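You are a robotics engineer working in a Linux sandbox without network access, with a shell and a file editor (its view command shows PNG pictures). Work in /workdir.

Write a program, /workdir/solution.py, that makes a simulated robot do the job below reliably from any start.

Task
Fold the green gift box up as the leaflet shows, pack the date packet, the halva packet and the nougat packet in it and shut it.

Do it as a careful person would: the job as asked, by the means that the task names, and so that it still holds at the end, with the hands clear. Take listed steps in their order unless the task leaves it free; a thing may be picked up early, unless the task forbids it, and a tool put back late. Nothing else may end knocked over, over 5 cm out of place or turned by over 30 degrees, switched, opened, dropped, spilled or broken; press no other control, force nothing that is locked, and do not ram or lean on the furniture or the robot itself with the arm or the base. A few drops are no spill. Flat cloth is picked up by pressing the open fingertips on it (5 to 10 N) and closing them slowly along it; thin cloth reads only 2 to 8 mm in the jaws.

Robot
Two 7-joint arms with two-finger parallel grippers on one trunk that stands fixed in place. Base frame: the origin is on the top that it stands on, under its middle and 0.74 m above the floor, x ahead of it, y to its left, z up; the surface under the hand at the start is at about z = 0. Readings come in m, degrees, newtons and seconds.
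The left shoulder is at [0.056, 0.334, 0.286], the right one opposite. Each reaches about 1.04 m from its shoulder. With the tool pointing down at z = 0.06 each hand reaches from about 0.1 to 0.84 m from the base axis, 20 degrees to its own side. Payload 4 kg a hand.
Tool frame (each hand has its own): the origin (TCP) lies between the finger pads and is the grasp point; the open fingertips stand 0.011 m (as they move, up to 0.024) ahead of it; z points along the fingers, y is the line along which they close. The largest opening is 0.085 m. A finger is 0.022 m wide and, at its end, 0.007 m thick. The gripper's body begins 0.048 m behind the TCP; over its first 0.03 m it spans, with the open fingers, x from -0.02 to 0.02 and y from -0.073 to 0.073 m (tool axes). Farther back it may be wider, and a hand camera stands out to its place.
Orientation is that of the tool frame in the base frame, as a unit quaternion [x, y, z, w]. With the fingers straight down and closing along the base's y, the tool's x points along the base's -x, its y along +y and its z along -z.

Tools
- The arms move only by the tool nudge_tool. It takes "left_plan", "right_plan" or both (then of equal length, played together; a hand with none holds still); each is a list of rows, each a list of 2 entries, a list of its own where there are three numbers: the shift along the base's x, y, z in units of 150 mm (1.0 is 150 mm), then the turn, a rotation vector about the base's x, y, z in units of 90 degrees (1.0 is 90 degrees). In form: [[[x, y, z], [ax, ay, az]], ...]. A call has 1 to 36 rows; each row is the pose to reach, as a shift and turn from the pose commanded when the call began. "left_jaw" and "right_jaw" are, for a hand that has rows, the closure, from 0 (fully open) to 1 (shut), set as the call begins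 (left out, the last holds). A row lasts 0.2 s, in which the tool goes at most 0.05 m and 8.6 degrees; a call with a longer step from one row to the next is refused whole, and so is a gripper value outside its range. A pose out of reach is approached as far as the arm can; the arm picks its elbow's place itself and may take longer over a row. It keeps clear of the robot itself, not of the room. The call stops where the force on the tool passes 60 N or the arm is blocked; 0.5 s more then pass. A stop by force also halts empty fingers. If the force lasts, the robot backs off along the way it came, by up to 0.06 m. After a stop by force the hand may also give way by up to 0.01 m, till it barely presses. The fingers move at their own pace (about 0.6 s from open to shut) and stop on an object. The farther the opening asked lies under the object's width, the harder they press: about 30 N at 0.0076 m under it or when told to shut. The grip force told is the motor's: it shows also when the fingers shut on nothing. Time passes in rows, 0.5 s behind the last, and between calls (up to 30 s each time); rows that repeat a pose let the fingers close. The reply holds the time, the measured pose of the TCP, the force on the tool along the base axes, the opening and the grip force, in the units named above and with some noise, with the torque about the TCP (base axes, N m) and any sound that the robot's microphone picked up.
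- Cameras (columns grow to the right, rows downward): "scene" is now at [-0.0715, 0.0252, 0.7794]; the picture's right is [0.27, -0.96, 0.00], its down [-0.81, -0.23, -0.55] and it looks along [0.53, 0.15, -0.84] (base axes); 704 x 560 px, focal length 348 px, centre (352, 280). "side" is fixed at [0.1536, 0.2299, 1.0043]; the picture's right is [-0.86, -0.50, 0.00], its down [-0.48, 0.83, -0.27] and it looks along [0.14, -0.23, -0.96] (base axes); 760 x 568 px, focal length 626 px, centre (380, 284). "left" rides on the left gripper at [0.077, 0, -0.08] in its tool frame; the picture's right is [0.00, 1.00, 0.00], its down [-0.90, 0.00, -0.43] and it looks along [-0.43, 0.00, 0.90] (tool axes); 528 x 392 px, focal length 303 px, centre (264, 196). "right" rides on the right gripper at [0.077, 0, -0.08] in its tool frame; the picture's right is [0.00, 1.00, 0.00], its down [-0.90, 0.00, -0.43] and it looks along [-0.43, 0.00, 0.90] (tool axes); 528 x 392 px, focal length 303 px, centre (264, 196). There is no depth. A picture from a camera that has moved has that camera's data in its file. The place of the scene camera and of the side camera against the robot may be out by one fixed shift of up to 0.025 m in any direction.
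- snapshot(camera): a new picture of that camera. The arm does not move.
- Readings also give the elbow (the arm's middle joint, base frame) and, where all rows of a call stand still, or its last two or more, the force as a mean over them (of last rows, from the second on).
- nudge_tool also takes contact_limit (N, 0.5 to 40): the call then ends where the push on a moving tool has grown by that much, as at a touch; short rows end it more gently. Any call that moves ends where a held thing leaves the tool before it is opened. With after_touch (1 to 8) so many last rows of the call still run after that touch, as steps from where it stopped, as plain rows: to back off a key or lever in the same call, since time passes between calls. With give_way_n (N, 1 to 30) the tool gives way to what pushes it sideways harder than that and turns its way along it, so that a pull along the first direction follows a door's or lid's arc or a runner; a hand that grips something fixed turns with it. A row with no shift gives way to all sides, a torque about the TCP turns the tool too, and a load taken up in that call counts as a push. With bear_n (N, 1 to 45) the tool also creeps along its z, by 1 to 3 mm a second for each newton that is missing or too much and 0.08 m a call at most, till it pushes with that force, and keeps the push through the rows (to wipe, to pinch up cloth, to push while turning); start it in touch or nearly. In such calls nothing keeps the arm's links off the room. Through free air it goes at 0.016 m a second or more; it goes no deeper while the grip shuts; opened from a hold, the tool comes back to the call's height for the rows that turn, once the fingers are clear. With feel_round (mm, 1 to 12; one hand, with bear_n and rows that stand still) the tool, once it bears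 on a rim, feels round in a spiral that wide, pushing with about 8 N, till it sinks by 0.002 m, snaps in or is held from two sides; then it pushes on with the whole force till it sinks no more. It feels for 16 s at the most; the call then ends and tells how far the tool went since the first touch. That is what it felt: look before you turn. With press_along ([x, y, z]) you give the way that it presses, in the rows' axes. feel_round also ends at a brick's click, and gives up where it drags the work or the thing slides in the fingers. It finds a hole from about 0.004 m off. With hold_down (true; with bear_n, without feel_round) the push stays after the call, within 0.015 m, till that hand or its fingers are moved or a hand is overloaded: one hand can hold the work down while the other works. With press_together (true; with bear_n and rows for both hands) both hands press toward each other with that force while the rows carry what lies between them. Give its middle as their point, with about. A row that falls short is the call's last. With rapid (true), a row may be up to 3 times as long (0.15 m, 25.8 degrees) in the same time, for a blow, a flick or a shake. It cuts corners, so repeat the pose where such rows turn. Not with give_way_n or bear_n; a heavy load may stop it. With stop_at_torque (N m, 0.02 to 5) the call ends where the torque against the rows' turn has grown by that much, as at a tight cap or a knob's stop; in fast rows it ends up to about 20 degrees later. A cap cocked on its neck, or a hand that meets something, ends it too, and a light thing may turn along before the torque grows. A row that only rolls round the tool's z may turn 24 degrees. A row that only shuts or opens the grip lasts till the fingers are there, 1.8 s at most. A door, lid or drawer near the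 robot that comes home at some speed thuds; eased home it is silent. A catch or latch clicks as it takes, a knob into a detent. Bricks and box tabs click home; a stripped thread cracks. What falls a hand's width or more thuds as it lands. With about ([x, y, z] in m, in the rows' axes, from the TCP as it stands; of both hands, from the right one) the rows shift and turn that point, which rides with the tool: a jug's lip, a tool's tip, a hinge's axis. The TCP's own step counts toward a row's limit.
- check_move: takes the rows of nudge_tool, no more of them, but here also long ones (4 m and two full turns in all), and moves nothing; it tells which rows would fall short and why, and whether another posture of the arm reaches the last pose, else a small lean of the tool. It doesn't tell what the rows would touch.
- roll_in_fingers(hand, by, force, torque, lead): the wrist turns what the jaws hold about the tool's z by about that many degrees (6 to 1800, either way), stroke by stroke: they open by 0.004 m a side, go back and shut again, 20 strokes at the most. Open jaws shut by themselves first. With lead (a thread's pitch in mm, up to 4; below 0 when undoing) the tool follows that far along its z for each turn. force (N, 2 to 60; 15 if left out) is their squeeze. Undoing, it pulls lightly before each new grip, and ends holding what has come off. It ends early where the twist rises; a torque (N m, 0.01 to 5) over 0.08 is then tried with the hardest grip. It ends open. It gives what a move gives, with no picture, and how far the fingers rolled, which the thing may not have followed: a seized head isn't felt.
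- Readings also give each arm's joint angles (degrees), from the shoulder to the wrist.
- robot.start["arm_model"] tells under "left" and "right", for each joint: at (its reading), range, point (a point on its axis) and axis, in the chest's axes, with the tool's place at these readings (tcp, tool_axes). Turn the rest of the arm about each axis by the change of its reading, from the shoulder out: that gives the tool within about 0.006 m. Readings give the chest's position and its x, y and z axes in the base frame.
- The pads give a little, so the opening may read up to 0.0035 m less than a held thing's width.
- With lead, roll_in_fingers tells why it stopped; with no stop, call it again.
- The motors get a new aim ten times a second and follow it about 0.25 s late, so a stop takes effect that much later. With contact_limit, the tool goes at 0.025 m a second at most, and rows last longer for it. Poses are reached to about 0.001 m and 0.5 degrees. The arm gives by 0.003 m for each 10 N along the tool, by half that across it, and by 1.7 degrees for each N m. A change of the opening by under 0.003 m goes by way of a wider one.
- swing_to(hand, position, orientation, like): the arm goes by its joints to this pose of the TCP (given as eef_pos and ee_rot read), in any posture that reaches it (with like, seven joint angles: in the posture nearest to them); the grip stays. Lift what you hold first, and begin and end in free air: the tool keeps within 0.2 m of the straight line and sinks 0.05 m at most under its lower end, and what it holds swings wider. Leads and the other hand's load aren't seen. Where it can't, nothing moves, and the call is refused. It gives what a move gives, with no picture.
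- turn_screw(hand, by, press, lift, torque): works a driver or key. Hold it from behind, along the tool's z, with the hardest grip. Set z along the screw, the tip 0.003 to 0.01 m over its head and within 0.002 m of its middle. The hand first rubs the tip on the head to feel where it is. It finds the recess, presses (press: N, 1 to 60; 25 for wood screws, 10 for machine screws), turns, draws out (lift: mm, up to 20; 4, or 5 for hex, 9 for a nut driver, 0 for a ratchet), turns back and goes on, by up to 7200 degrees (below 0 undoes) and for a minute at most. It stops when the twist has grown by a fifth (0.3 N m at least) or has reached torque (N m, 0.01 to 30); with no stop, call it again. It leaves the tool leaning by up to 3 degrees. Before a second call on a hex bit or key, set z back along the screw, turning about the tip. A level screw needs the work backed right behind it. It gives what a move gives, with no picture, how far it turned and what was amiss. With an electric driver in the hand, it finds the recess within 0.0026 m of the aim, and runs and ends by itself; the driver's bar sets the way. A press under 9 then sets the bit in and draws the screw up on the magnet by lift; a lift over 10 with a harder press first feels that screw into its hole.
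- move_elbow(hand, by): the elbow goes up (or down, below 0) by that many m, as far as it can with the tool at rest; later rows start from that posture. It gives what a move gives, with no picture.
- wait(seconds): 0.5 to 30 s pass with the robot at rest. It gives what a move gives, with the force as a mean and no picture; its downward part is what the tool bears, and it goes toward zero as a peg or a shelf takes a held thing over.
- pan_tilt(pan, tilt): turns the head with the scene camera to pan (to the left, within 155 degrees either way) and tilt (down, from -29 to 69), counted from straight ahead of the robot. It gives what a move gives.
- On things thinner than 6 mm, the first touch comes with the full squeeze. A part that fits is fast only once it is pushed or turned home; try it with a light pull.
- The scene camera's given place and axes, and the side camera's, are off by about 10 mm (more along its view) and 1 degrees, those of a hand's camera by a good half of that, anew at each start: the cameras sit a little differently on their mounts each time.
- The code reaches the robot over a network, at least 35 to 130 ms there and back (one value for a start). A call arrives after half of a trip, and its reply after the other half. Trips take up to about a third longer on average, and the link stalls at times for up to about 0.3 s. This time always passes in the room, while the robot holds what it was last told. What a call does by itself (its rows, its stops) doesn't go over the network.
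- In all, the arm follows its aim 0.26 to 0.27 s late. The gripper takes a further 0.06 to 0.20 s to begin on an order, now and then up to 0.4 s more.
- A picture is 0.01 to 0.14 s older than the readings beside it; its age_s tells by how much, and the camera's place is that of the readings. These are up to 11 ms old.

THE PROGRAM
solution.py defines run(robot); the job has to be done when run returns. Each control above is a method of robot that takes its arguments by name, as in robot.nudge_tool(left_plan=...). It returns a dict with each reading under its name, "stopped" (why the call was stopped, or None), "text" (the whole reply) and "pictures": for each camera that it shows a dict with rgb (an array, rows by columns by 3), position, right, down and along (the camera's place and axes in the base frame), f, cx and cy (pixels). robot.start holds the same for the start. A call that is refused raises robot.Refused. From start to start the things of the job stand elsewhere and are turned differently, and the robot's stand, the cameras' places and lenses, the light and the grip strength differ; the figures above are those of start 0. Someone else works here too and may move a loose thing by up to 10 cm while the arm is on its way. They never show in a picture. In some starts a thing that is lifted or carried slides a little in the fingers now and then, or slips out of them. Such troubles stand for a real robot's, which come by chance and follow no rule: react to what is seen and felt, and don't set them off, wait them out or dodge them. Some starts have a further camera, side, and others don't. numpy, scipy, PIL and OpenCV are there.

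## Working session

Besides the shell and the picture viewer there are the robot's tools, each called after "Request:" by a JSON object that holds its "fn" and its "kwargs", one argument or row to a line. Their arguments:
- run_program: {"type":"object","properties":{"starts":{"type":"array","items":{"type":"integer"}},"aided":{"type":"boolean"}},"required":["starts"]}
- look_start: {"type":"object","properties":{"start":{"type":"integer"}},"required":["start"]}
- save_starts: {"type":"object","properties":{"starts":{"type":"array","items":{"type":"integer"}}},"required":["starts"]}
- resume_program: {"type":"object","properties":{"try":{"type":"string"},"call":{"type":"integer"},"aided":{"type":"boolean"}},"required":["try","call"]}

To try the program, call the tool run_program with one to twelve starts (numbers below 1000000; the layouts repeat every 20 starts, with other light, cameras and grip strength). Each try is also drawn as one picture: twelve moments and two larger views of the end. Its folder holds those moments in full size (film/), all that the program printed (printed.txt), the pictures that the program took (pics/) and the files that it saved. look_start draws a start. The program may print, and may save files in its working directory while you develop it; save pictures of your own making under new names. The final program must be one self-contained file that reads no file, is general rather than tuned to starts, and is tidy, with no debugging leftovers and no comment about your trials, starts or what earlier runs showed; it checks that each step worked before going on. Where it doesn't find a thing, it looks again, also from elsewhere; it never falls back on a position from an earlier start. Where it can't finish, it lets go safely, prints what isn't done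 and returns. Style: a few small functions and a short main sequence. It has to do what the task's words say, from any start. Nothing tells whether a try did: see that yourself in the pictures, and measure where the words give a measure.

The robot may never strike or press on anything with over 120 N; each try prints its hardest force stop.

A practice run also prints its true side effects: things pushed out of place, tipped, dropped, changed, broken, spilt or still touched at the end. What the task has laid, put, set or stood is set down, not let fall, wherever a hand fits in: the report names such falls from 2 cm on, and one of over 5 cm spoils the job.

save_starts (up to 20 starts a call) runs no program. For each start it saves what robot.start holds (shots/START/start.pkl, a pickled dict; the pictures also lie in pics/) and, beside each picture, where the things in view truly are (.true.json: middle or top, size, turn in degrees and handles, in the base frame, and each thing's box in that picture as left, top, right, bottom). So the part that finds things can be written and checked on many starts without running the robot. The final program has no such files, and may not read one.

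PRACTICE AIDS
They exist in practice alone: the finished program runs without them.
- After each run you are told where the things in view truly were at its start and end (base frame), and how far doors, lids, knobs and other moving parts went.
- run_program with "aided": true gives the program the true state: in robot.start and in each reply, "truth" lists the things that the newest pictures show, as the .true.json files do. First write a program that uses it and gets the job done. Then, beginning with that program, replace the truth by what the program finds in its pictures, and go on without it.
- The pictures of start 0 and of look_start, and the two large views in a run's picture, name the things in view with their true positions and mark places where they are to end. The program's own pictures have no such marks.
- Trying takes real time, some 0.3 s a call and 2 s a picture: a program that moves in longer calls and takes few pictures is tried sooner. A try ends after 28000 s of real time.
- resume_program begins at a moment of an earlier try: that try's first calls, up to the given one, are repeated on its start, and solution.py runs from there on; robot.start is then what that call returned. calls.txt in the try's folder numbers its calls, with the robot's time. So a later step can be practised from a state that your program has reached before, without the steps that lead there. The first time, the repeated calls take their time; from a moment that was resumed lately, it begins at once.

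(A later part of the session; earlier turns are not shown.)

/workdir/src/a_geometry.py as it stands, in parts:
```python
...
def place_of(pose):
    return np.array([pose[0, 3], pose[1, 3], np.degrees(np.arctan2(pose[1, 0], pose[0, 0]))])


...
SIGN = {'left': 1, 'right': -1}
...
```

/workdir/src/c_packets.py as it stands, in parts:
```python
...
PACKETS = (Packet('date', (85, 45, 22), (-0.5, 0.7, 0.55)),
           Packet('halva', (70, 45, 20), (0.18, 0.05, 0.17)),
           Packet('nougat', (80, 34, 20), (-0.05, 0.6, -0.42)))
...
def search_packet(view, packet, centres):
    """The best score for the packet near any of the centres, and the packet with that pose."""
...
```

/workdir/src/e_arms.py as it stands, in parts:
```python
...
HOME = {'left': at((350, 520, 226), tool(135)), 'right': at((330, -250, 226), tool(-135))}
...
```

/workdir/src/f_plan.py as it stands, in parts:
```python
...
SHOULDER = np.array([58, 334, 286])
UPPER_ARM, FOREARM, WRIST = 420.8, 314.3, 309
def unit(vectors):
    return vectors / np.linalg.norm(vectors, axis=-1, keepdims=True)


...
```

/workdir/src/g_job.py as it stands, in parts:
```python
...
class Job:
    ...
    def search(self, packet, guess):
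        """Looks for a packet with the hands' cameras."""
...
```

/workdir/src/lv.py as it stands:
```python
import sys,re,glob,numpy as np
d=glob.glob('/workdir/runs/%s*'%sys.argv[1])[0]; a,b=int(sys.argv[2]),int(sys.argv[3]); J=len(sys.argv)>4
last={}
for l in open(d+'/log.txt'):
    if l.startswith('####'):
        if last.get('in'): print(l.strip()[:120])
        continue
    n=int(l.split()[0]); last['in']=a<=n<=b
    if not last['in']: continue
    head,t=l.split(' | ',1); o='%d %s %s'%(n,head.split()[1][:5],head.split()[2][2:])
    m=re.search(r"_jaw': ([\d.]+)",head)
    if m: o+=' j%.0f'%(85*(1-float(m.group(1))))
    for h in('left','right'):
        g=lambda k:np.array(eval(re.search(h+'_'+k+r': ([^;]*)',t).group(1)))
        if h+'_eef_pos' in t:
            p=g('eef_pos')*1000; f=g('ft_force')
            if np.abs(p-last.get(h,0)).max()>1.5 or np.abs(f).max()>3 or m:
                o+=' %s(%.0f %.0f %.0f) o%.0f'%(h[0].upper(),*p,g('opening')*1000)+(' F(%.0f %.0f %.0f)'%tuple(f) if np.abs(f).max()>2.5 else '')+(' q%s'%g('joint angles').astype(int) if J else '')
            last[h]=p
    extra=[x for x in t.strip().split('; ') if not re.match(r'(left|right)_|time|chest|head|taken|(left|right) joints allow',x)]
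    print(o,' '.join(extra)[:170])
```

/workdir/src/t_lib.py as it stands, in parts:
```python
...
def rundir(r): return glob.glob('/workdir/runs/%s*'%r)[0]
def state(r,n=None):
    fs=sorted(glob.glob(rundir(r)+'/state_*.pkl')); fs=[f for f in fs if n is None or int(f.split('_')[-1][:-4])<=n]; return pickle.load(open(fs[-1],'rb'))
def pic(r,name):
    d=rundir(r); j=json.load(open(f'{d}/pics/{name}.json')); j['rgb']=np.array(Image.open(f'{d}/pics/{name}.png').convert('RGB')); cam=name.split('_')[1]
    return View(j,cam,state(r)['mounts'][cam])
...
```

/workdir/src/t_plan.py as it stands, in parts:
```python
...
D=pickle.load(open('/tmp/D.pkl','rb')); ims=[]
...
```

```bash
cd /workdir/src; cat ../runs/042_start9/printed.txt; python3 lv.py 042_start9 38 110 | cut -c1-260
```

```text
  27 grip date left 0.86 (0.9 -0.4 0.0)
  26 aside date (170 -60 -150) 1.1
  45 grip nougat right 0.89 (0.1 1.6 0.0)
a hand cannot get where it should; trying again
stopped in row 8 (left hand): the force on the tool passed its limit at 62 N (the readings are from after the stop); the commanded pose is now the measured one; trying again
stopped in row 2 (left hand): the force on the tool passed its limit at 65 N (the readings are from after the stop); the commanded pose is now the measured one; trying again
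227 t669 left side: (361 202 -17) e(-0.7 -0.4 0.4) bw=61 fw=90 l=-27 liw=57 low=50 lwt=19 riw=70 row=17 (0.8 748.0) c0 
the box has moved; trying again
the box has moved; trying again
the box has moved; trying again
  289 grip nougat right 0.88 (0.2 0.4 0.0)
  288 aside nougat (150 140 -120) 0.5
the box has moved; trying again
the box has moved; trying again
Stopped: the card does not stay folded. Not done: fold the right wing, fold the flap, pack the date packet, pack the halva packet, pack the nougat packet, shut the lid.
38 nudge 102.6 L(170 -59 27) o45 R(330 -250 250) o85 stopped in row 10 (left hand): the force on the tool changed by as much as was asked the commanded pose now lies on the row's line, as far along as the tool got
39 nudge 104.0 j52 L(170 -59 27) o52 R(330 -250 250) o85 
40 nudge 105.8 L(169 -60 117) o52 
41 nudge 110.6 L(348 518 251) o52 
42 swing 117.6 L(350 520 250) o52 
43 swing 118.5 
#### aside date (170 -60 -150) 1.1
44 snaps None 
45 check None every row is in reach
46 nudge 136.5 j56 L(350 520 250) o52 R(273 -47 147) o56 
47 snaps None 
48 nudge 137.8 R(277 -49 63) o56 
49 nudge 139.8 R(276 -47 27) o56 
50 nudge 141.6 j25 L(350 520 250) o52 R(276 -47 28) o34 F(-0 -1 4) 
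#### grip nougat right 0.89 (0.1 1.6 0.0)
51 nudge 143.0 R(276 -46 118) o34 
52 nudge 143.7 R(273 -45 117) o34 
53 nudge 144.9 R(226 -74 118) o34 
54 nudge 146.2 R(180 -102 118) o34 
55 nudge 147.6 R(91 -100 117) o34 
56 nudge 153.0 R(91 -98 34) o34 right hand out of reach, approached as far as the arm can: row 10 (row 10: joint 4, 7 at its end (1 is at the shoulder) short by 0.01 m and 0.0 degrees)
57 nudge 154.6 j67 L(350 520 250) o67 R(91 -98 34) o34 
58 nudge 158.2 j49 L(350 520 250) o67 R(90 -98 246) o49 
59 nudge 161.8 R(328 -250 251) o49 
60 swing 162.6 
61 swing 167.6 R(330 -250 250) o49 
#### recovered
62 snaps None 
63 nudge 183.1 j0 L(370 351 24) o0 R(330 -250 250) o49 
64 nudge 186.7 j0 L(370 352 24) o0 R(448 116 24) o0 
65 nudge 189.8 L(359 322 26) o0 F(1 1 5) R(396 76 24) o0 
66 nudge 191.5 L(357 323 245) o0 
67 nudge 193.3 R(398 76 247) o0 
68 nudge 195.8 L(349 520 249) o0 R(331 -251 250) o0 
69 swing 196.6 
70 swing 198.6 
71 snaps None 
#### tow (255 180 9) off (5 13 -0)
72 snaps None 
73 nudge 221.3 j4 L(283 197 52) o4 R(330 -250 250) o0 
74 nudge 222.0 L(284 197 29) o4 F(-0 1 7) 
75 nudge 223.8 L(284 197 28) o2 F(-3 2 29) 
76 snaps None 
77 nudge 229.5 j85 L(284 197 28) o2 F(-3 1 30) R(121 170 93) o85 
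78 nudge 230.5 j85 L(284 197 28) o2 F(-4 1 30) R(120 172 19) o85 
79 nudge 233.9 L(284 197 28) o2 F(-3 2 29) R(131 173 11) o85 F(-8 -2 3) 
80 nudge 236.9 L(285 197 28) o2 F(0 1 29) R(183 182 52) o85 F(-6 0 1) 
81 nudge 238.7 L(285 197 28) o2 F(1 2 28) R(222 189 34) o86 F(-8 -8 20) 
82 wait 249.2 L(285 197 28) o2 F(-1 2 29) R(226 189 29) o86 F(-3 -2 9) 
83 nudge 251.7 L(285 197 28) o2 F(1 2 29) R(168 178 44) o84 
84 nudge 254.2 L(285 197 28) o2 F(0 2 29) R(154 176 243) o84 
85 nudge 255.2 L(284 197 58) o4 stopped in row 3 (left hand): the held thing left the tool the commanded pose is now the measured one
86 nudge 256.8 L(284 196 245) o4 
87 nudge 261.4 L(349 520 252) o4 R(331 -251 248) o84 
88 swing 263.9 L(350 520 251) o4 
89 swing 265.1 R(330 -250 250) o84 
90 snaps None 
#### 90 t265 raise the front wall: (260 194 9) e(-0.2 -0.8 0.2) fw=91 lfe=-28 rfe=-28 (1.0 1654.0) c0
91 snaps None 
92 nudge 285.6 j4 L(350 520 251) o4 R(233 189 91) o3 
93 nudge 286.4 j4 L(350 520 251) o4 R(235 190 54) o3 
94 nudge 287.4 R(235 189 28) o3 
95 nudge 289.1 R(236 190 26) o1 F(-2 -9 31) 
96 snaps None 
97 nudge 294.9 j85 L(561 240 54) o85 R(236 191 26) o0 F(-2 -8 30) 
98 nudge 295.8 j85 L(560 240 17) o85 R(236 191 26) o0 F(-2 -8 30) 
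99 nudge 299.6 L(550 240 12) o85 F(6 2 0) R(235 191 27) o0 F(-2 -8 30) 
100 nudge 303.0 L(411 218 201) o85 R(235 191 27) o0 F(-2 -8 30) 
101 nudge 304.3 j4 L(390 214 211) o0 R(235 191 27) o0 F(-2 -8 29) 
102 nudge 309.3 L(389 214 218) o3 R(235 191 27) o0 F(-1 -6 29) 
103 nudge 310.5 L(346 207 204) o0 R(235 192 27) o0 F(-2 -8 29) 
104 nudge 311.7 j85 L(341 206 192) o85 R(235 192 27) o0 F(-2 -7 29) 
105 nudge 316.6 L(341 208 56) o85 F(3 -0 0) R(235 192 27) o0 F(-1 -6 29) 
106 nudge 317.6 L(336 206 51) o85 F(3 -0 -0) R(235 192 27) o0 F(-1 -7 30) 
107 nudge 320.0 L(302 201 32) o87 F(2 -0 11) R(234 192 27) o3 stops so far: 1, the hardest at 62 N stopped in row 8 (left hand): the force on the tool passed its limit at 62 N (the readings are from after the stop) the commanded pos
108 nudge 321.8 j85 L(300 201 57) o85 R(235 191 28) o3 stops so far: 1, the hardest at 62 N stopped in row 6 (left hand): the held thing left the tool the commanded pose is now the measured one
109 nudge 324.4 j85 L(302 202 245) o85 R(235 191 27) o3 stops so far: 1, the hardest at 62 N
110 nudge 327.9 j18 L(302 202 245) o85 R(236 191 245) o18 stops so far: 1, the hardest at 62 N
```

```bash
cd /workdir/src; python3 lv.py 042_start0 55 80 | cut -c1-200; grep -n '^####' ../runs/042_start4/log.txt | cut -c1-160; grep '^100 ' ../runs/042_start4/log.txt;  grep '^107 ' ../runs/042_start9/log.txt
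```

```text
55 snaps None 
56 nudge 177.2 j4 L(350 519 250) o4 R(266 102 55) o4 
57 nudge 178.0 R(266 102 31) o4 
58 nudge 179.9 R(266 103 26) o5 F(-3 -9 31) 
59 snaps None 
60 nudge 185.9 j85 L(597 95 93) o85 R(266 103 26) o4 F(-4 -7 29) 
61 nudge 187.7 j85 L(598 95 19) o85 R(266 103 26) o4 F(-4 -8 29) 
62 nudge 191.5 L(587 99 11) o85 F(6 1 1) R(266 103 26) o4 F(-4 -7 30) 
63 nudge 195.0 L(444 99 200) o85 R(266 103 26) o4 F(-4 -6 29) 
64 nudge 196.3 j4 L(423 100 212) o3 R(266 103 26) o4 F(-4 -6 28) 
65 nudge 201.4 L(424 100 218) o4 R(266 104 26) o4 F(-4 -6 29) 
66 nudge 202.6 L(381 101 204) o4 R(266 103 27) o3 F(-2 -6 29) 
67 nudge 203.8 j85 L(376 102 193) o85 R(266 103 27) o3 F(-4 -6 29) 
68 nudge 208.9 L(375 103 57) o85 R(266 104 27) o3 F(-3 -5 28) 
69 nudge 209.9 L(370 100 51) o85 F(4 -1 0) R(266 104 27) o3 F(-3 -7 28) 
70 nudge 212.1 L(334 101 26) o88 F(15 4 46) R(266 104 27) o3 F(-4 -6 30) 
71 wait 222.8 L(331 101 22) o88 F(10 4 39) R(266 104 27) o3 F(-6 -6 30) 
72 nudge 224.0 L(338 102 38) o85 F(3 1 2) R(266 104 27) o3 F(-3 -5 30) stopped in row 4 (left hand): the held thing left the tool the commanded pose is now the measured one
73 nudge 225.4 L(383 99 43) o85 R(266 104 27) o3 F(-3 -5 29) 
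74 nudge 227.9 L(542 97 245) o85 R(266 104 27) o3 F(-3 -6 30) 
75 nudge 229.7 R(265 100 230) o4 
76 nudge 234.0 L(348 521 250) o85 R(329 -252 236) o4 
77 swing 235.6 L(351 520 250) o85 
78 swing 236.6 R(329 -250 250) o4 
79 snaps None 
#### 79 t237 raise the back wall: (293 103 -1) e(-0.1 0.0 0.1) bw=86 l=-39 lbe=-31 rbe=-31 (0.9 2324.0) c0
80 snaps None 
26:#### 25 t52 look at the table: (303 64 26) e(-0.3 0.7 -0.4)  () c0 
34:#### grip halva right 0.74 (-0.6 0.3 0.0)
46:#### aside halva (170 -100 -60) 0.6
56:#### grip nougat right 0.76 (0.6 0.4 -1.0)
68:#### aside nougat (90 200 -150) 0.3
76:#### grip date left 0.83 (2.5 0.5 0.0)
89:#### aside date (90 -120 -30) 1.3
100:#### search date (95 -122 150)
114:#### recovered
126:#### search date (95 -123 151)
145:#### 134 t364 raise the front wall: (312 66 27) e(-0.7 1.4 -0.0) fw=92 lfe=-32 rfe=-32 (1.0 2104.0) c0 
156:#### search date (95 -123 150)
181:#### 168 t461 raise the back wall: (312 67 27) e(-0.4 1.3 0.2) bw=86 l=-38 lbe=-32 rbe=-32 (0.9 2291.0) c0 
192:#### search date (95 -122 150)
210:#### search date (95 -123 150)
211:#### tow (390 60 18) off (2 -0 -0)
222:#### search date (95 -122 150)
241:#### 223 t614 left ears in: (392 60 18) e(-0.5 1.0 0.1) bw=82 fw=87 lbe=89 lfe=89 (1.0 266.0) c0 
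252:#### search date (95 -122 150)
270:#### search date (95 -122 150)
271:#### tow (390 80 27) off (0 1 0)
282:#### search date (95 -123 150)
302:#### 279 t757 right ears in: (390 81 27) e(-0.1 1.3 -0.0) rbe=90 rfe=87 (1.0 200.0) c0 
313:#### search date (95 -122 151)
341:#### 316 t838 right side: (391 80 27) e(-0.9 1.8 -0.4) rfe=90 riw=99 row=90 rwt=80 (1.0 1301.0) c2 
352:#### search date (95 -122 151)
370:#### search date (95 -122 151)
371:#### tow (405 80 9) off (2 1 1)
382:#### search date (96 -122 151)
411:#### 381 t981 left side: (407 79 10) e(-2.1 1.3 0.1) bw=85 fw=90 liw=87 low=90 lwt=92 (1.0 1547.0) c4 
422:#### search date (95 -123 150)
449:#### 417 t1066 left wing: (407 79 9) e(-1.9 2.1 0.7) llw=97 (1.0 568.0) c4 
460:#### search date (95 -122 150)
478:#### search date (95 -122 150)
479:#### tow (360 60 -9) off (1 1 -1)
490:#### search date (95 -122 151)
517:#### 480 t1206 right wing: (360 60 -11) e(-2.5 -0.6 0.6) rlw=98 (1.0 594.0) c4 
528:#### search date (95 -122 150)
546:#### 507 t1261 flap: (358 60 -11) e(-2.4 -0.4 0.2) liw=90 lwt=90 tf=53 (1.0 204.0) c4 
557:#### search date (96 -122 150)
565:#### grip date left 0.77 (0.5 -0.9 0.0)
583:#### 541 t1325 pack the date packet: (358 60 -11) e(-2.5 -0.4 0.3)  () c4 d(7 56 1)
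591:#### grip halva right 0.77 (-0.3 -1.6 0.0)
608:#### 564 t1365 pack the halva packet: (358 60 -11) e(-2.4 -0.7 0.3)  () c4 d(7 56 1) h(4 -54 -1)
617:#### grip nougat right 0.90 (1.1 -0.0 0.0)
630:#### 584 t1399 pack the nougat packet: (358 60 -11) e(-2.3 -0.6 0.2)  () c4 d(7 58 1) h(5 -56 -1) n(8 1 180)
648:#### recovered
650:#### 602 t1434 shut the lid: (435 119 -10) e(-82.6 -35.8 -0.1) bw=88 l=5 tf=72 (1.0 3423.0) c4 
651:#### end
100 nudge_tool t=256.9 {} | time: 256.9; left_eef_pos: [0.3295, 0.0776, 0.0286]; left_ee_rot: [0.969, 0.227, -0.095, 0.022]; left_ft_force: [-0.1, -0.7, 1.3]; left_wrist_torque: [0.01, -0.03, -0.01]; left_opening: 0.002; left_gripper_force: 0.0; left_joint angles: [44.8, 38.5, 14.3, 117.0, -32.8, 35.9, -31.0]; left_elbow: [0.2498, 0.1466, 0.6157]; right_eef_pos: [0.1896, 0.0075, 0.0115]; right_ee_rot: [-0.229, 0.973, 0.003, 0.024]; right_ft_force: [0.0, -0.1, 1.1]; right_wrist_torque: [0.08, 0.06, 0.02]; right_opening: 0.0852; right_gripper_force: 0.2; right_joint angles: [65.2, 37.8, -7.2, 124.5, 22.2, 17.4, 114.5]; right_elbow: [0.1727, -0.1016, 0.619]; right joints allow a turn about the tool's z of: [260.0, -110.0]; chest position: [0.0001, -0.0001, 0.2859]; chest axes: [[1.0, 0.0, 0.0], [0.0, 1.0, 0.0], [0.0, 0.0, 1.0]]; head pan, tilt: [1.4, 66.2]; stops so far: 1, the hardest at 60 N; stopped in row 3 (left hand): the force on the tool passed its limit at 60 N (the readings are from after the stop); the commanded pose is now the measured one
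107 nudge_tool t=320.0 {} | time: 320.0; left_eef_pos: [0.302, 0.2008, 0.0323]; left_ee_rot: [0.97, 0.076, -0.232, 0.019]; left_ft_force: [2.3, -0.1, 10.9]; left_wrist_torque: [0.02, 0.11, 0.0]; left_opening: 0.0868; left_gripper_force: 5.5; left_joint angles: [14.4, 41.7, -1.5, 116.8, -13.7, 47.0, -13.1]; left_elbow: [0.3293, 0.2667, 0.6018]; right_eef_pos: [0.2335, 0.1916, 0.0274]; right_ee_rot: [-0.079, 0.997, 0.005, 0.019]; right_ft_force: [-2.5, -0.7, 2.4]; right_wrist_torque: [-0.04, -0.19, 0.04]; right_opening: 0.003; right_gripper_force: 0.2; right_joint angles: [55.4, 54.2, -31.0, 84.5, 35.6, 50.0, 90.3]; right_elbow: [0.2574, -0.0557, 0.5357]; left joints allow a turn about the tool's z of: [280.0, -170.0]; chest position: [-0.0, -0.0001, 0.2859]; chest axes: [[1.0, 0.0, 0.0001], [0.0, 1.0, 0.0001], [-0.0001, -0.0001, 1.0]]; head pan, tilt: [20.6, 62.4]; stops so far: 1, the hardest at 62 N; stopped in row 8 (left hand): the force on the tool passed its limit at 62 N (the readings are from after the stop); the commanded pose is now the measured one
```

```bash
cd /workdir/src; cat ../runs/042_start14/printed.txt; python3 lv.py 042_start14 24 110 q | cut -c1-330 | grep -v swing | head -60
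```

```text
  27 grip halva right 0.80 (0.7 0.1 -1.0)
  26 aside halva (170 40 -90) 0.6
a hand cannot get where it should; trying again
a hand cannot get where it should; trying again
a hand cannot get where it should; trying again
Stopped: the card does not stay folded. Not done: raise the front wall, raise the back wall, fold the left ears in, fold the right ears in, fold the right side, fold the left side, fold the left wing, fold the right wing, fold the flap, pack the date packet, pack the halva packet, pack the nougat packet, shut the lid.
24 snaps None 
25 snaps None 
#### 25 t58 look at the table: (325 358 -26) e(0.2 0.2 0.3)  () c0
26 snaps None 
27 check None every row is in reach
28 nudge 87.3 j67 L(350 520 250) o85 q[-40   9  -7 107   1  63  76] R(443 77 148) o67 q[52 41 11 75 -9 63 -2] 
29 snaps None 
30 nudge 88.7 R(444 77 61) o67 q[ 52  48  11  80 -10  52   1] 
31 nudge 90.7 R(445 76 26) o67 q[ 51  51  10  81 -11  48   2] 
32 nudge 92.5 j36 L(350 520 250) o85 q[-40   9  -7 107   1  63  76] R(445 76 26) o45 q[ 52  51  10  81 -11  48   2] 
#### grip halva right 0.80 (0.7 0.1 -1.0)
33 nudge 93.9 R(443 75 116) o45 q[52 43 11 78 -9 59  0] 
34 nudge 94.7 
35 nudge 96.5 R(312 57 117) o45 q[60 33  5 99 -4 48 11] 
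36 nudge 98.4 R(181 40 118) o45 q[ 69  26  -3 112   1  41  16] 
37 nudge 99.2 R(172 41 118) o45 q[ 70  25  -3 113   1  41  15] 
38 nudge 103.8 R(172 40 27) o45 q[ 70  37  -2 117   2  25  14] stopped in row 10 (right hand): the force on the tool changed by as much as was asked the commanded pose now lies on the row's line, as far along as the tool got
39 nudge 105.2 j52 L(350 520 250) o85 q[-40   9  -7 107   1  63  76] R(172 40 27) o53 q[ 70  37  -2 117   2  25  14] 
40 nudge 107.0 R(171 41 119) o53 q[ 70  25  -4 113   2  40  14] 
41 nudge 109.8 R(328 -252 252) o53 q[ 35   0  19 117   0  62  28] 
#### aside halva (170 40 -90) 0.6
44 snaps None 
45 nudge 132.0 j0 L(491 414 25) o0 q[-22  42 -16 107  21  33 108] R(330 -250 250) o53 q[ 35   0  19 117   0  62  28] 
46 nudge 135.8 j0 L(491 415 25) o0 q[-22  42 -16 107  21  33 108] R(380 190 24) o0 q[59 57  3 67 -3 55  7] 
47 nudge 139.0 L(424 386 27) o0 F(2 1 5) q[-15  36  -8 121  13  22  85] R(424 135 24) o0 q[49 54 -3 73  3 51 35] 
48 nudge 140.6 L(424 385 244) o0 q[-22  13 -17 104   4  62  94] 
49 nudge 142.2 R(422 135 242) o0 q[50 41 -4 57  2 80 36] 
50 nudge 145.0 L(350 519 250) o0 q[-35   9  -2 107   0  63  77] R(330 -251 250) o0 q[ 25   0   9 117   0  62  29] 
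53 snaps None 
#### tow (300 260 0) off (2 54 -13)
54 snaps None 
55 nudge 167.3 j0 L(450 404 24) o0 q[-20  39 -13 115  19  27  96] R(330 -250 250) o0 q[ 25   0   9 117   0  62  28] 
56 nudge 171.1 j0 L(449 404 24) o0 q[-20  39 -13 115  19  26  96] R(392 163 24) o0 q[53 55 -5 72  6 52 16] 
57 nudge 173.7 L(409 364 24) o0 q[-11  35  -8 124  14  20  81] R(409 114 24) o0 q[46 52 -9 80 10 47 30] 
58 nudge 175.3 L(412 365 243) o0 q[-21  11 -18 107   4  61  91] 
59 nudge 177.7 R(407 114 244) o0 q[ 46  38 -11  64   7  78  33] 
60 nudge 181.2 L(349 521 252) o0 q[-36   8  -2 107   0  63  78] R(332 -251 248) o0 q[ 19   0   3 117   0  61  29] 
63 snaps None 
#### tow (285 240 0) off (-7 21 -5)
64 snaps None 
65 nudge 207.8 j0 L(413 372 24) o0 F(0 0 3) q[-15  36 -11 123  19  21  82] R(331 -250 250) o0 q[ 19   0   3 117   0  62  28] 
66 nudge 211.4 j0 L(413 372 24) o0 F(-0 -0 3) q[-15  36 -11 123  19  21  82] R(391 126 24) o0 F(-0 -2 4) q[ 47  52 -10  79  10  48  23] 
67 nudge 213.4 L(423 385 24) o0 F(-0 -1 3) q[-17  37 -11 121  17  22  81] R(423 135 24) o0 q[ 45  55 -12  72  12  52  29] 
68 nudge 215.0 L(428 384 245) o0 q[-26  13 -22 103   5  63  92] 
69 nudge 217.4 R(422 132 247) o0 q[ 45  42 -14  56   9  82  32] 
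70 nudge 220.0 L(352 520 250) o0 q[-39   9  -7 107   1  63  76] R(326 -250 248) o0 q[ 15   0  -1 118   0  61  29] 
73 snaps None 
#### tow (300 260 0) off (-6 3 -1)
74 snaps None 
75 nudge 244.1 j4 L(324 262 54) o4 q[ 25  31  18 127 -19  36   9] R(330 -250 250) o0 q[ 15   0  -1 117   0  62  28] 
76 nudge 244.9 L(324 262 29) o4 F(0 -1 4) q[ 23  35  16 128 -21  31  11] 
77 nudge 246.7 L(324 262 28) o3 F(-3 1 29) q[ 23  35  16 128 -21  31  11] 
78 snaps None 
79 nudge 251.3 j85 L(324 262 28) o3 F(-4 0 29) q[ 23  35  16 128 -21  31  11] R(176 204 244) o85 q[ 58  39 -37  68  23  79  65] right hand out of reach, approached as far as the arm can: row 16 (row 16: the arm would meet the other arm short by 0.033 m and 8.0 degrees)
80 nudge 252.7 j85 L(324 262 28) o3 F(-5 1 30) q[ 23  35  16 128 -21  31  11] R(177 203 246) o85 q[ 58  39 -37  68  22  79  64] 
81 nudge 261.4 j18 L(322 262 235) o18 q[ 24   8  14 112  -4  70  -7] R(177 203 245) o85 q[ 58  39 -37  68  22  79  64] 
82 nudge 265.3 L(349 520 238) o18 q[-10  10  26 109  -4  61  83] R(330 -250 251) o85 q[  9   0  -6 117   0  62  28] 
#### recovered
85 snaps None 
86 snaps None 
```

```bash
cd /workdir/src; ls ../runs/042_start14/pics | grep scene.png | head -30 | tr '\n' ' '; cat > /tmp/v1.py <<'E'
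exec(open('/workdir/src/t_lib.py').read())
d=rundir('042_start14'); fs=sorted(glob.glob(d+'/pics/*scene.png'))
ims=[cv2.imread(f) for f in fs]
S=state('042_start14',25)
m=np.dstack([S['things']*200,S['table']*80,S['things']*0]).astype(np.uint8)
for x in range(0,800,100): m[(x+80)//4,:,2]=120
for y in range(-500,800,100): m[:,(y+520)//4,2]=120
m=cv2.resize(m[::-1,::-1],(704,470),interpolation=cv2.INTER_NEAREST); m=cv2.copyMakeBorder(m,0,90,0,0,0)
cv2.imwrite('/workdir/v/a.png',np.vstack([np.hstack([ims[4],ims[5]]),np.hstack([ims[7],m])]))
print([os.path.basename(f) for f in fs[:9]])
E
python3 /tmp/v1.py
```

```text
000_scene.png 006_scene.png 030_scene.png 031_scene.png 032_scene.png 033_scene.png 056_scene.png 068_scene.png 069_scene.png 080_scene.png 081_scene.png 092_scene.png 093_scene.png 098_scene.png 106_scene.png 107_scene.png 112_scene.png 120_scene.png 121_scene.png 126_scene.png 133_scene.png ['000_scene.png', '006_scene.png', '030_scene.png', '031_scene.png', '032_scene.png', '033_scene.png', '056_scene.png', '068_scene.png', '069_scene.png']
```

View /workdir/v/a.png

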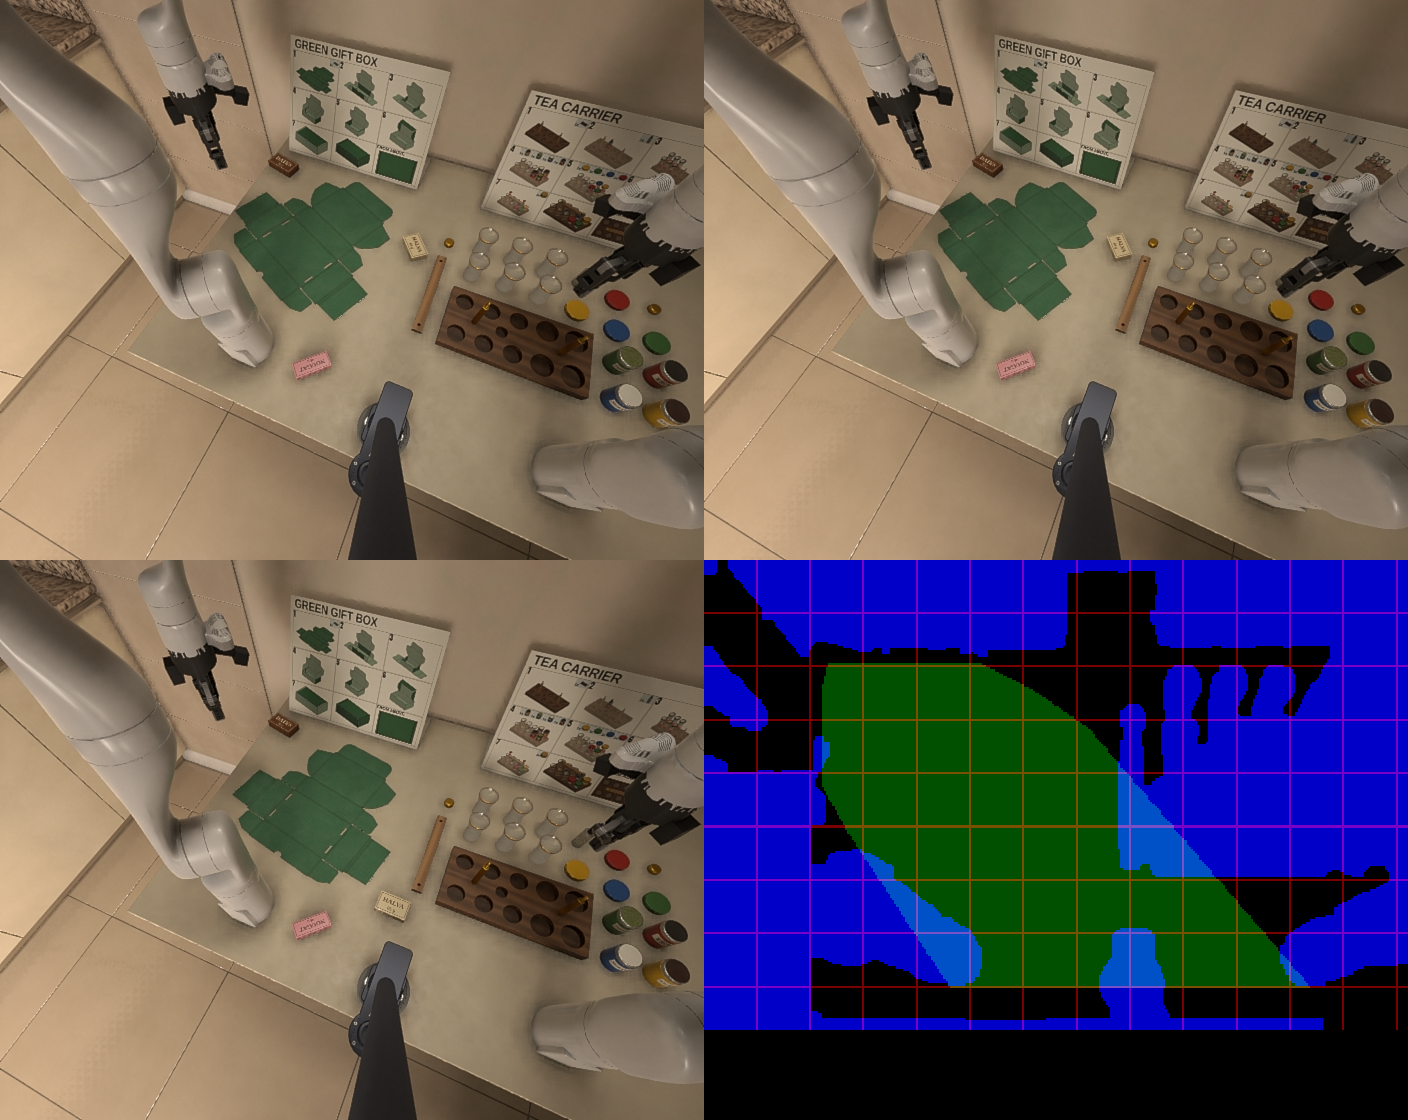

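```bash
cd /workdir/src; cat > /tmp/sw.py <<'E'
exec(open('/workdir/src/t_lib.py').read())
rows=[]
for r in ('042_start0','042_start4','042_start9','042_start14'):
    for l in open(rundir(r)+'/log.txt'):
        if 'left_eef_pos' not in l: continue
        t=l.split(' | ',1)[1].replace('\n',';')+';'
        A={}
        for h in SIGN:
            g=lambda k:np.array(eval(re.search(h+'_'+k+r': ([^;]*)',t).group(1)))
            p=g('eef_pos')*1000; R=Rotation.from_quat(g('ee_rot')).as_matrix(); e=g('elbow')*1000; s=SHOULDER*(1,SIGN[h],1)
            w=p-WRIST*R[:,2]; A[h]=(s,e,w,p)
        rows.append((r,int(l.split()[0]),A,'meet' in t))
def swivel(h,s,e,w,p):
    M=np.array([1,SIGN[h],1]); s,e,w=s*M,e*M,w*M
    a=unit(w-s); o=unit(np.cross([0,0,1],a)); u=np.cross(a,o); return np.degrees(np.arctan2((e-s)@o,(e-s)@u))
for h in SIGN:
    S=np.array([swivel(h,*A[h]) for _,_,A,_ in rows if np.linalg.norm(A[h][3]-HOME[h][:3,3])>40]); print(h,np.percentile(S,[0,2,10,25,50,75,90,98,100]))
def pts(a): return [np.linspace(a[i],a[i+1],25) for i in range(3)]
out=[]
for r,n,A,m in rows:
    L,R=pts(A['left']),pts(A['right']); D=np.array([[np.linalg.norm(a[:,None]-b,axis=2).min() for b in R] for a in L]); out.append((D.ravel()[:8].min(),r,n,m,D,A))
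out.sort(key=lambda o:o[0])
for o in out[:40:2]: print('%.0f'%o[0],o[1],o[2],o[3],o[4].ravel().round(),'sw %.0f %.0f'%(swivel('left',*o[5]['left']),swivel('right',*o[5]['right'])))
E
python3 /tmp/sw.py; cat t_dbg.py
```

```text
left [-20.5 -10.5  -0.7   2.   11.8  23.5  33.7  48.1  88. ]
right [-32.5 -12.   -0.    3.9  16.   23.8  28.4  64.7 105.8]
71 042_start14 91 True [349.  76.  71. 349. 129. 129. 495. 309. 194.] sw -9 27
75 042_start14 103 True [353.  82.  75. 353. 138. 138. 496. 314. 200.] sw -8 27
75 042_start14 79 True [355.  80.  75. 355. 135. 135. 499. 311. 197.] sw -8 26
104 042_start9 85 False [380. 104. 104. 378. 135. 135. 464. 274. 167.] sw -1 23
109 042_start9 109 False [385. 202. 202. 319. 250. 276. 316. 109.  74.] sw 1 26
112 042_start4 597 False [567. 342. 342. 419. 114. 112. 419. 114. 112.] sw 8 8
114 042_start0 353 False [509. 314. 314. 419. 114. 114. 420. 114. 114.] sw -2 -1
121 042_start9 110 False [434. 149. 149. 393. 121. 121. 412. 206.  67.] sw 1 29
128 042_start14 93 False [427. 138. 138. 393. 128. 128. 418. 214. 155.] sw -3 28
129 042_start14 105 False [424. 133. 133. 392. 129. 129. 419. 220. 161.] sw -2 26
129 042_start0 49 False [400. 131. 131. 388. 129. 129. 437. 271. 166.] sw 3 24
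130 042_start4 128 False [415. 139. 139. 414. 130. 130. 483. 298. 179.] sw -11 40
133 042_start0 50 False [468. 194. 194. 354. 133. 133. 354. 190. 130.] sw 2 24
137 042_start4 571 False [396. 141. 137. 445. 392. 403. 558. 414. 414.] sw 2 31
138 042_start4 570 False [409. 144. 138. 449. 370. 373. 571. 415. 415.] sw 2 31
140 042_start0 350 False [504. 390. 390. 385. 157. 157. 385. 140. 140.] sw 3 0
141 042_start4 568 False [444. 154. 141. 470. 308. 308. 606. 416. 416.] sw 2 32
142 042_start4 399 False [370. 305. 322. 340. 150. 150. 378. 142. 142.] sw -21 25
144 042_start4 594 False [536. 366. 366. 445. 159. 144. 445. 159. 144.] sw 18 12
145 042_start4 462 False [357. 318. 350. 308. 153. 145. 328. 154. 145.] sw 18 -30
from t_plan import *
def show(n,si,place=None):
    things,table,P,box=maps(n); pose=(box if place is None else frame(*place))[None]; things=distance_to(things)
    print(n,place_of(pose[0]))
    for s in (FOLDING+(SHUTTING,))[si]:
        moves=s.hold+s.work; o='   %-24s'%s.name
        for hand in SIGN:
            path=np.array([p for m in moves if m.hand==hand for p in m.path]); pts=swept([m for m in moves if m.hand==hand])
            k=np.argmin([room(things,pose,p[None])[0] for p in pts])
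            o+=' %s reach %3.0f mast %3.0f things %3.0f at %s'%(hand[0],reach_margin(hand,pose[:,None]@path)[0],room(distance_to(MAST),pose,pts,height=np.inf)[0],room(things,pose,pts)[0],apply(pose[0],pts[k]))
        pts=swept(moves)
        for p in P:
            dd=distance_to(footprint(p)); r=room(dd,pose,pts)[0]
            if r<20: k=np.argmin([room(dd,pose,q[None])[0] for q in pts]); o+=' | %s %.0f at %s'%(p.name,r,apply(pose[0],pts[k]))
        print(o)
if __name__=='__main__':
    for a in sys.argv[1:]: a=eval(a); show(*a)
```

```bash
cd /workdir/src; cat > /tmp/v1.py <<'E'
exec(open('/workdir/src/t_lib.py').read())
r='042_start4'; d=rundir(r); fs=sorted(glob.glob(d+'/pics/*scene.png'))
S=state(r,168); print(len(fs))
for f in fs[10:40:6]:
    v=pic(r,os.path.basename(f)[:-4])
    for p in PACKETS:
        pose=S['packets'][p.name]; near=pose[:2,3]+np.array(list(itertools.product(range(-8,9,4),repeat=2)))
        s,q=search_packet(v,p,near); s2,q2=search_packet(v,p,S['centres']); print(p.name[0],'%.2f'%s,place_of(q.pose),'%.2f'%s2,place_of(q2.pose),end=' | ')
    print()
cv2.imwrite('/workdir/v/a.png',cv2.imread(fs[16]))
E
python3 /tmp/v1.py
```

```text
55
d 0.40 [  92. -121.  149.] 0.51 [ 241. -383.   93.] | h 0.77 [ 172. -101.  120.] 0.81 [ 172. -101.  120.] | n 0.90 [ 91.  197.5  30. ] 0.88 [ 91.  197.5  30. ] | 
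d 0.41 [  91.5 -121.   149. ] 0.52 [ 239.  -400.5   91. ] | h 0.78 [ 172. -101.  120.] 0.80 [ 172. -101.  120.] | n 0.90 [ 91.  197.5  30. ] 0.88 [ 91.  197.5  30. ] | 
d 0.41 [  92. -121.  149.] 0.51 [ 240.  -288.5   91. ] | h 0.77 [ 172. -101.  120.] 0.80 [ 172. -101.  120.] | n 0.90 [ 91.  197.5  30. ] 0.88 [ 91.  197.5  30. ] | 
d 0.41 [  92. -121.  149.] 0.53 [ 238.  -385.5   95. ] | h 0.78 [ 172.5 -101.   120. ] 0.80 [ 172.5 -101.   120. ] | n 0.90 [ 91.  197.5  30. ] 0.87 [ 91.  197.5  30. ] | 
d 0.41 [  91.5 -121.   149. ] 0.51 [ 237. -384.   95.] | h 0.78 [ 170.  -102.5  119. ] 0.81 [ 170.  -102.5  119. ] | n 0.90 [ 91.  197.5  30. ] 0.87 [ 91.  197.5  30. ] | 
```

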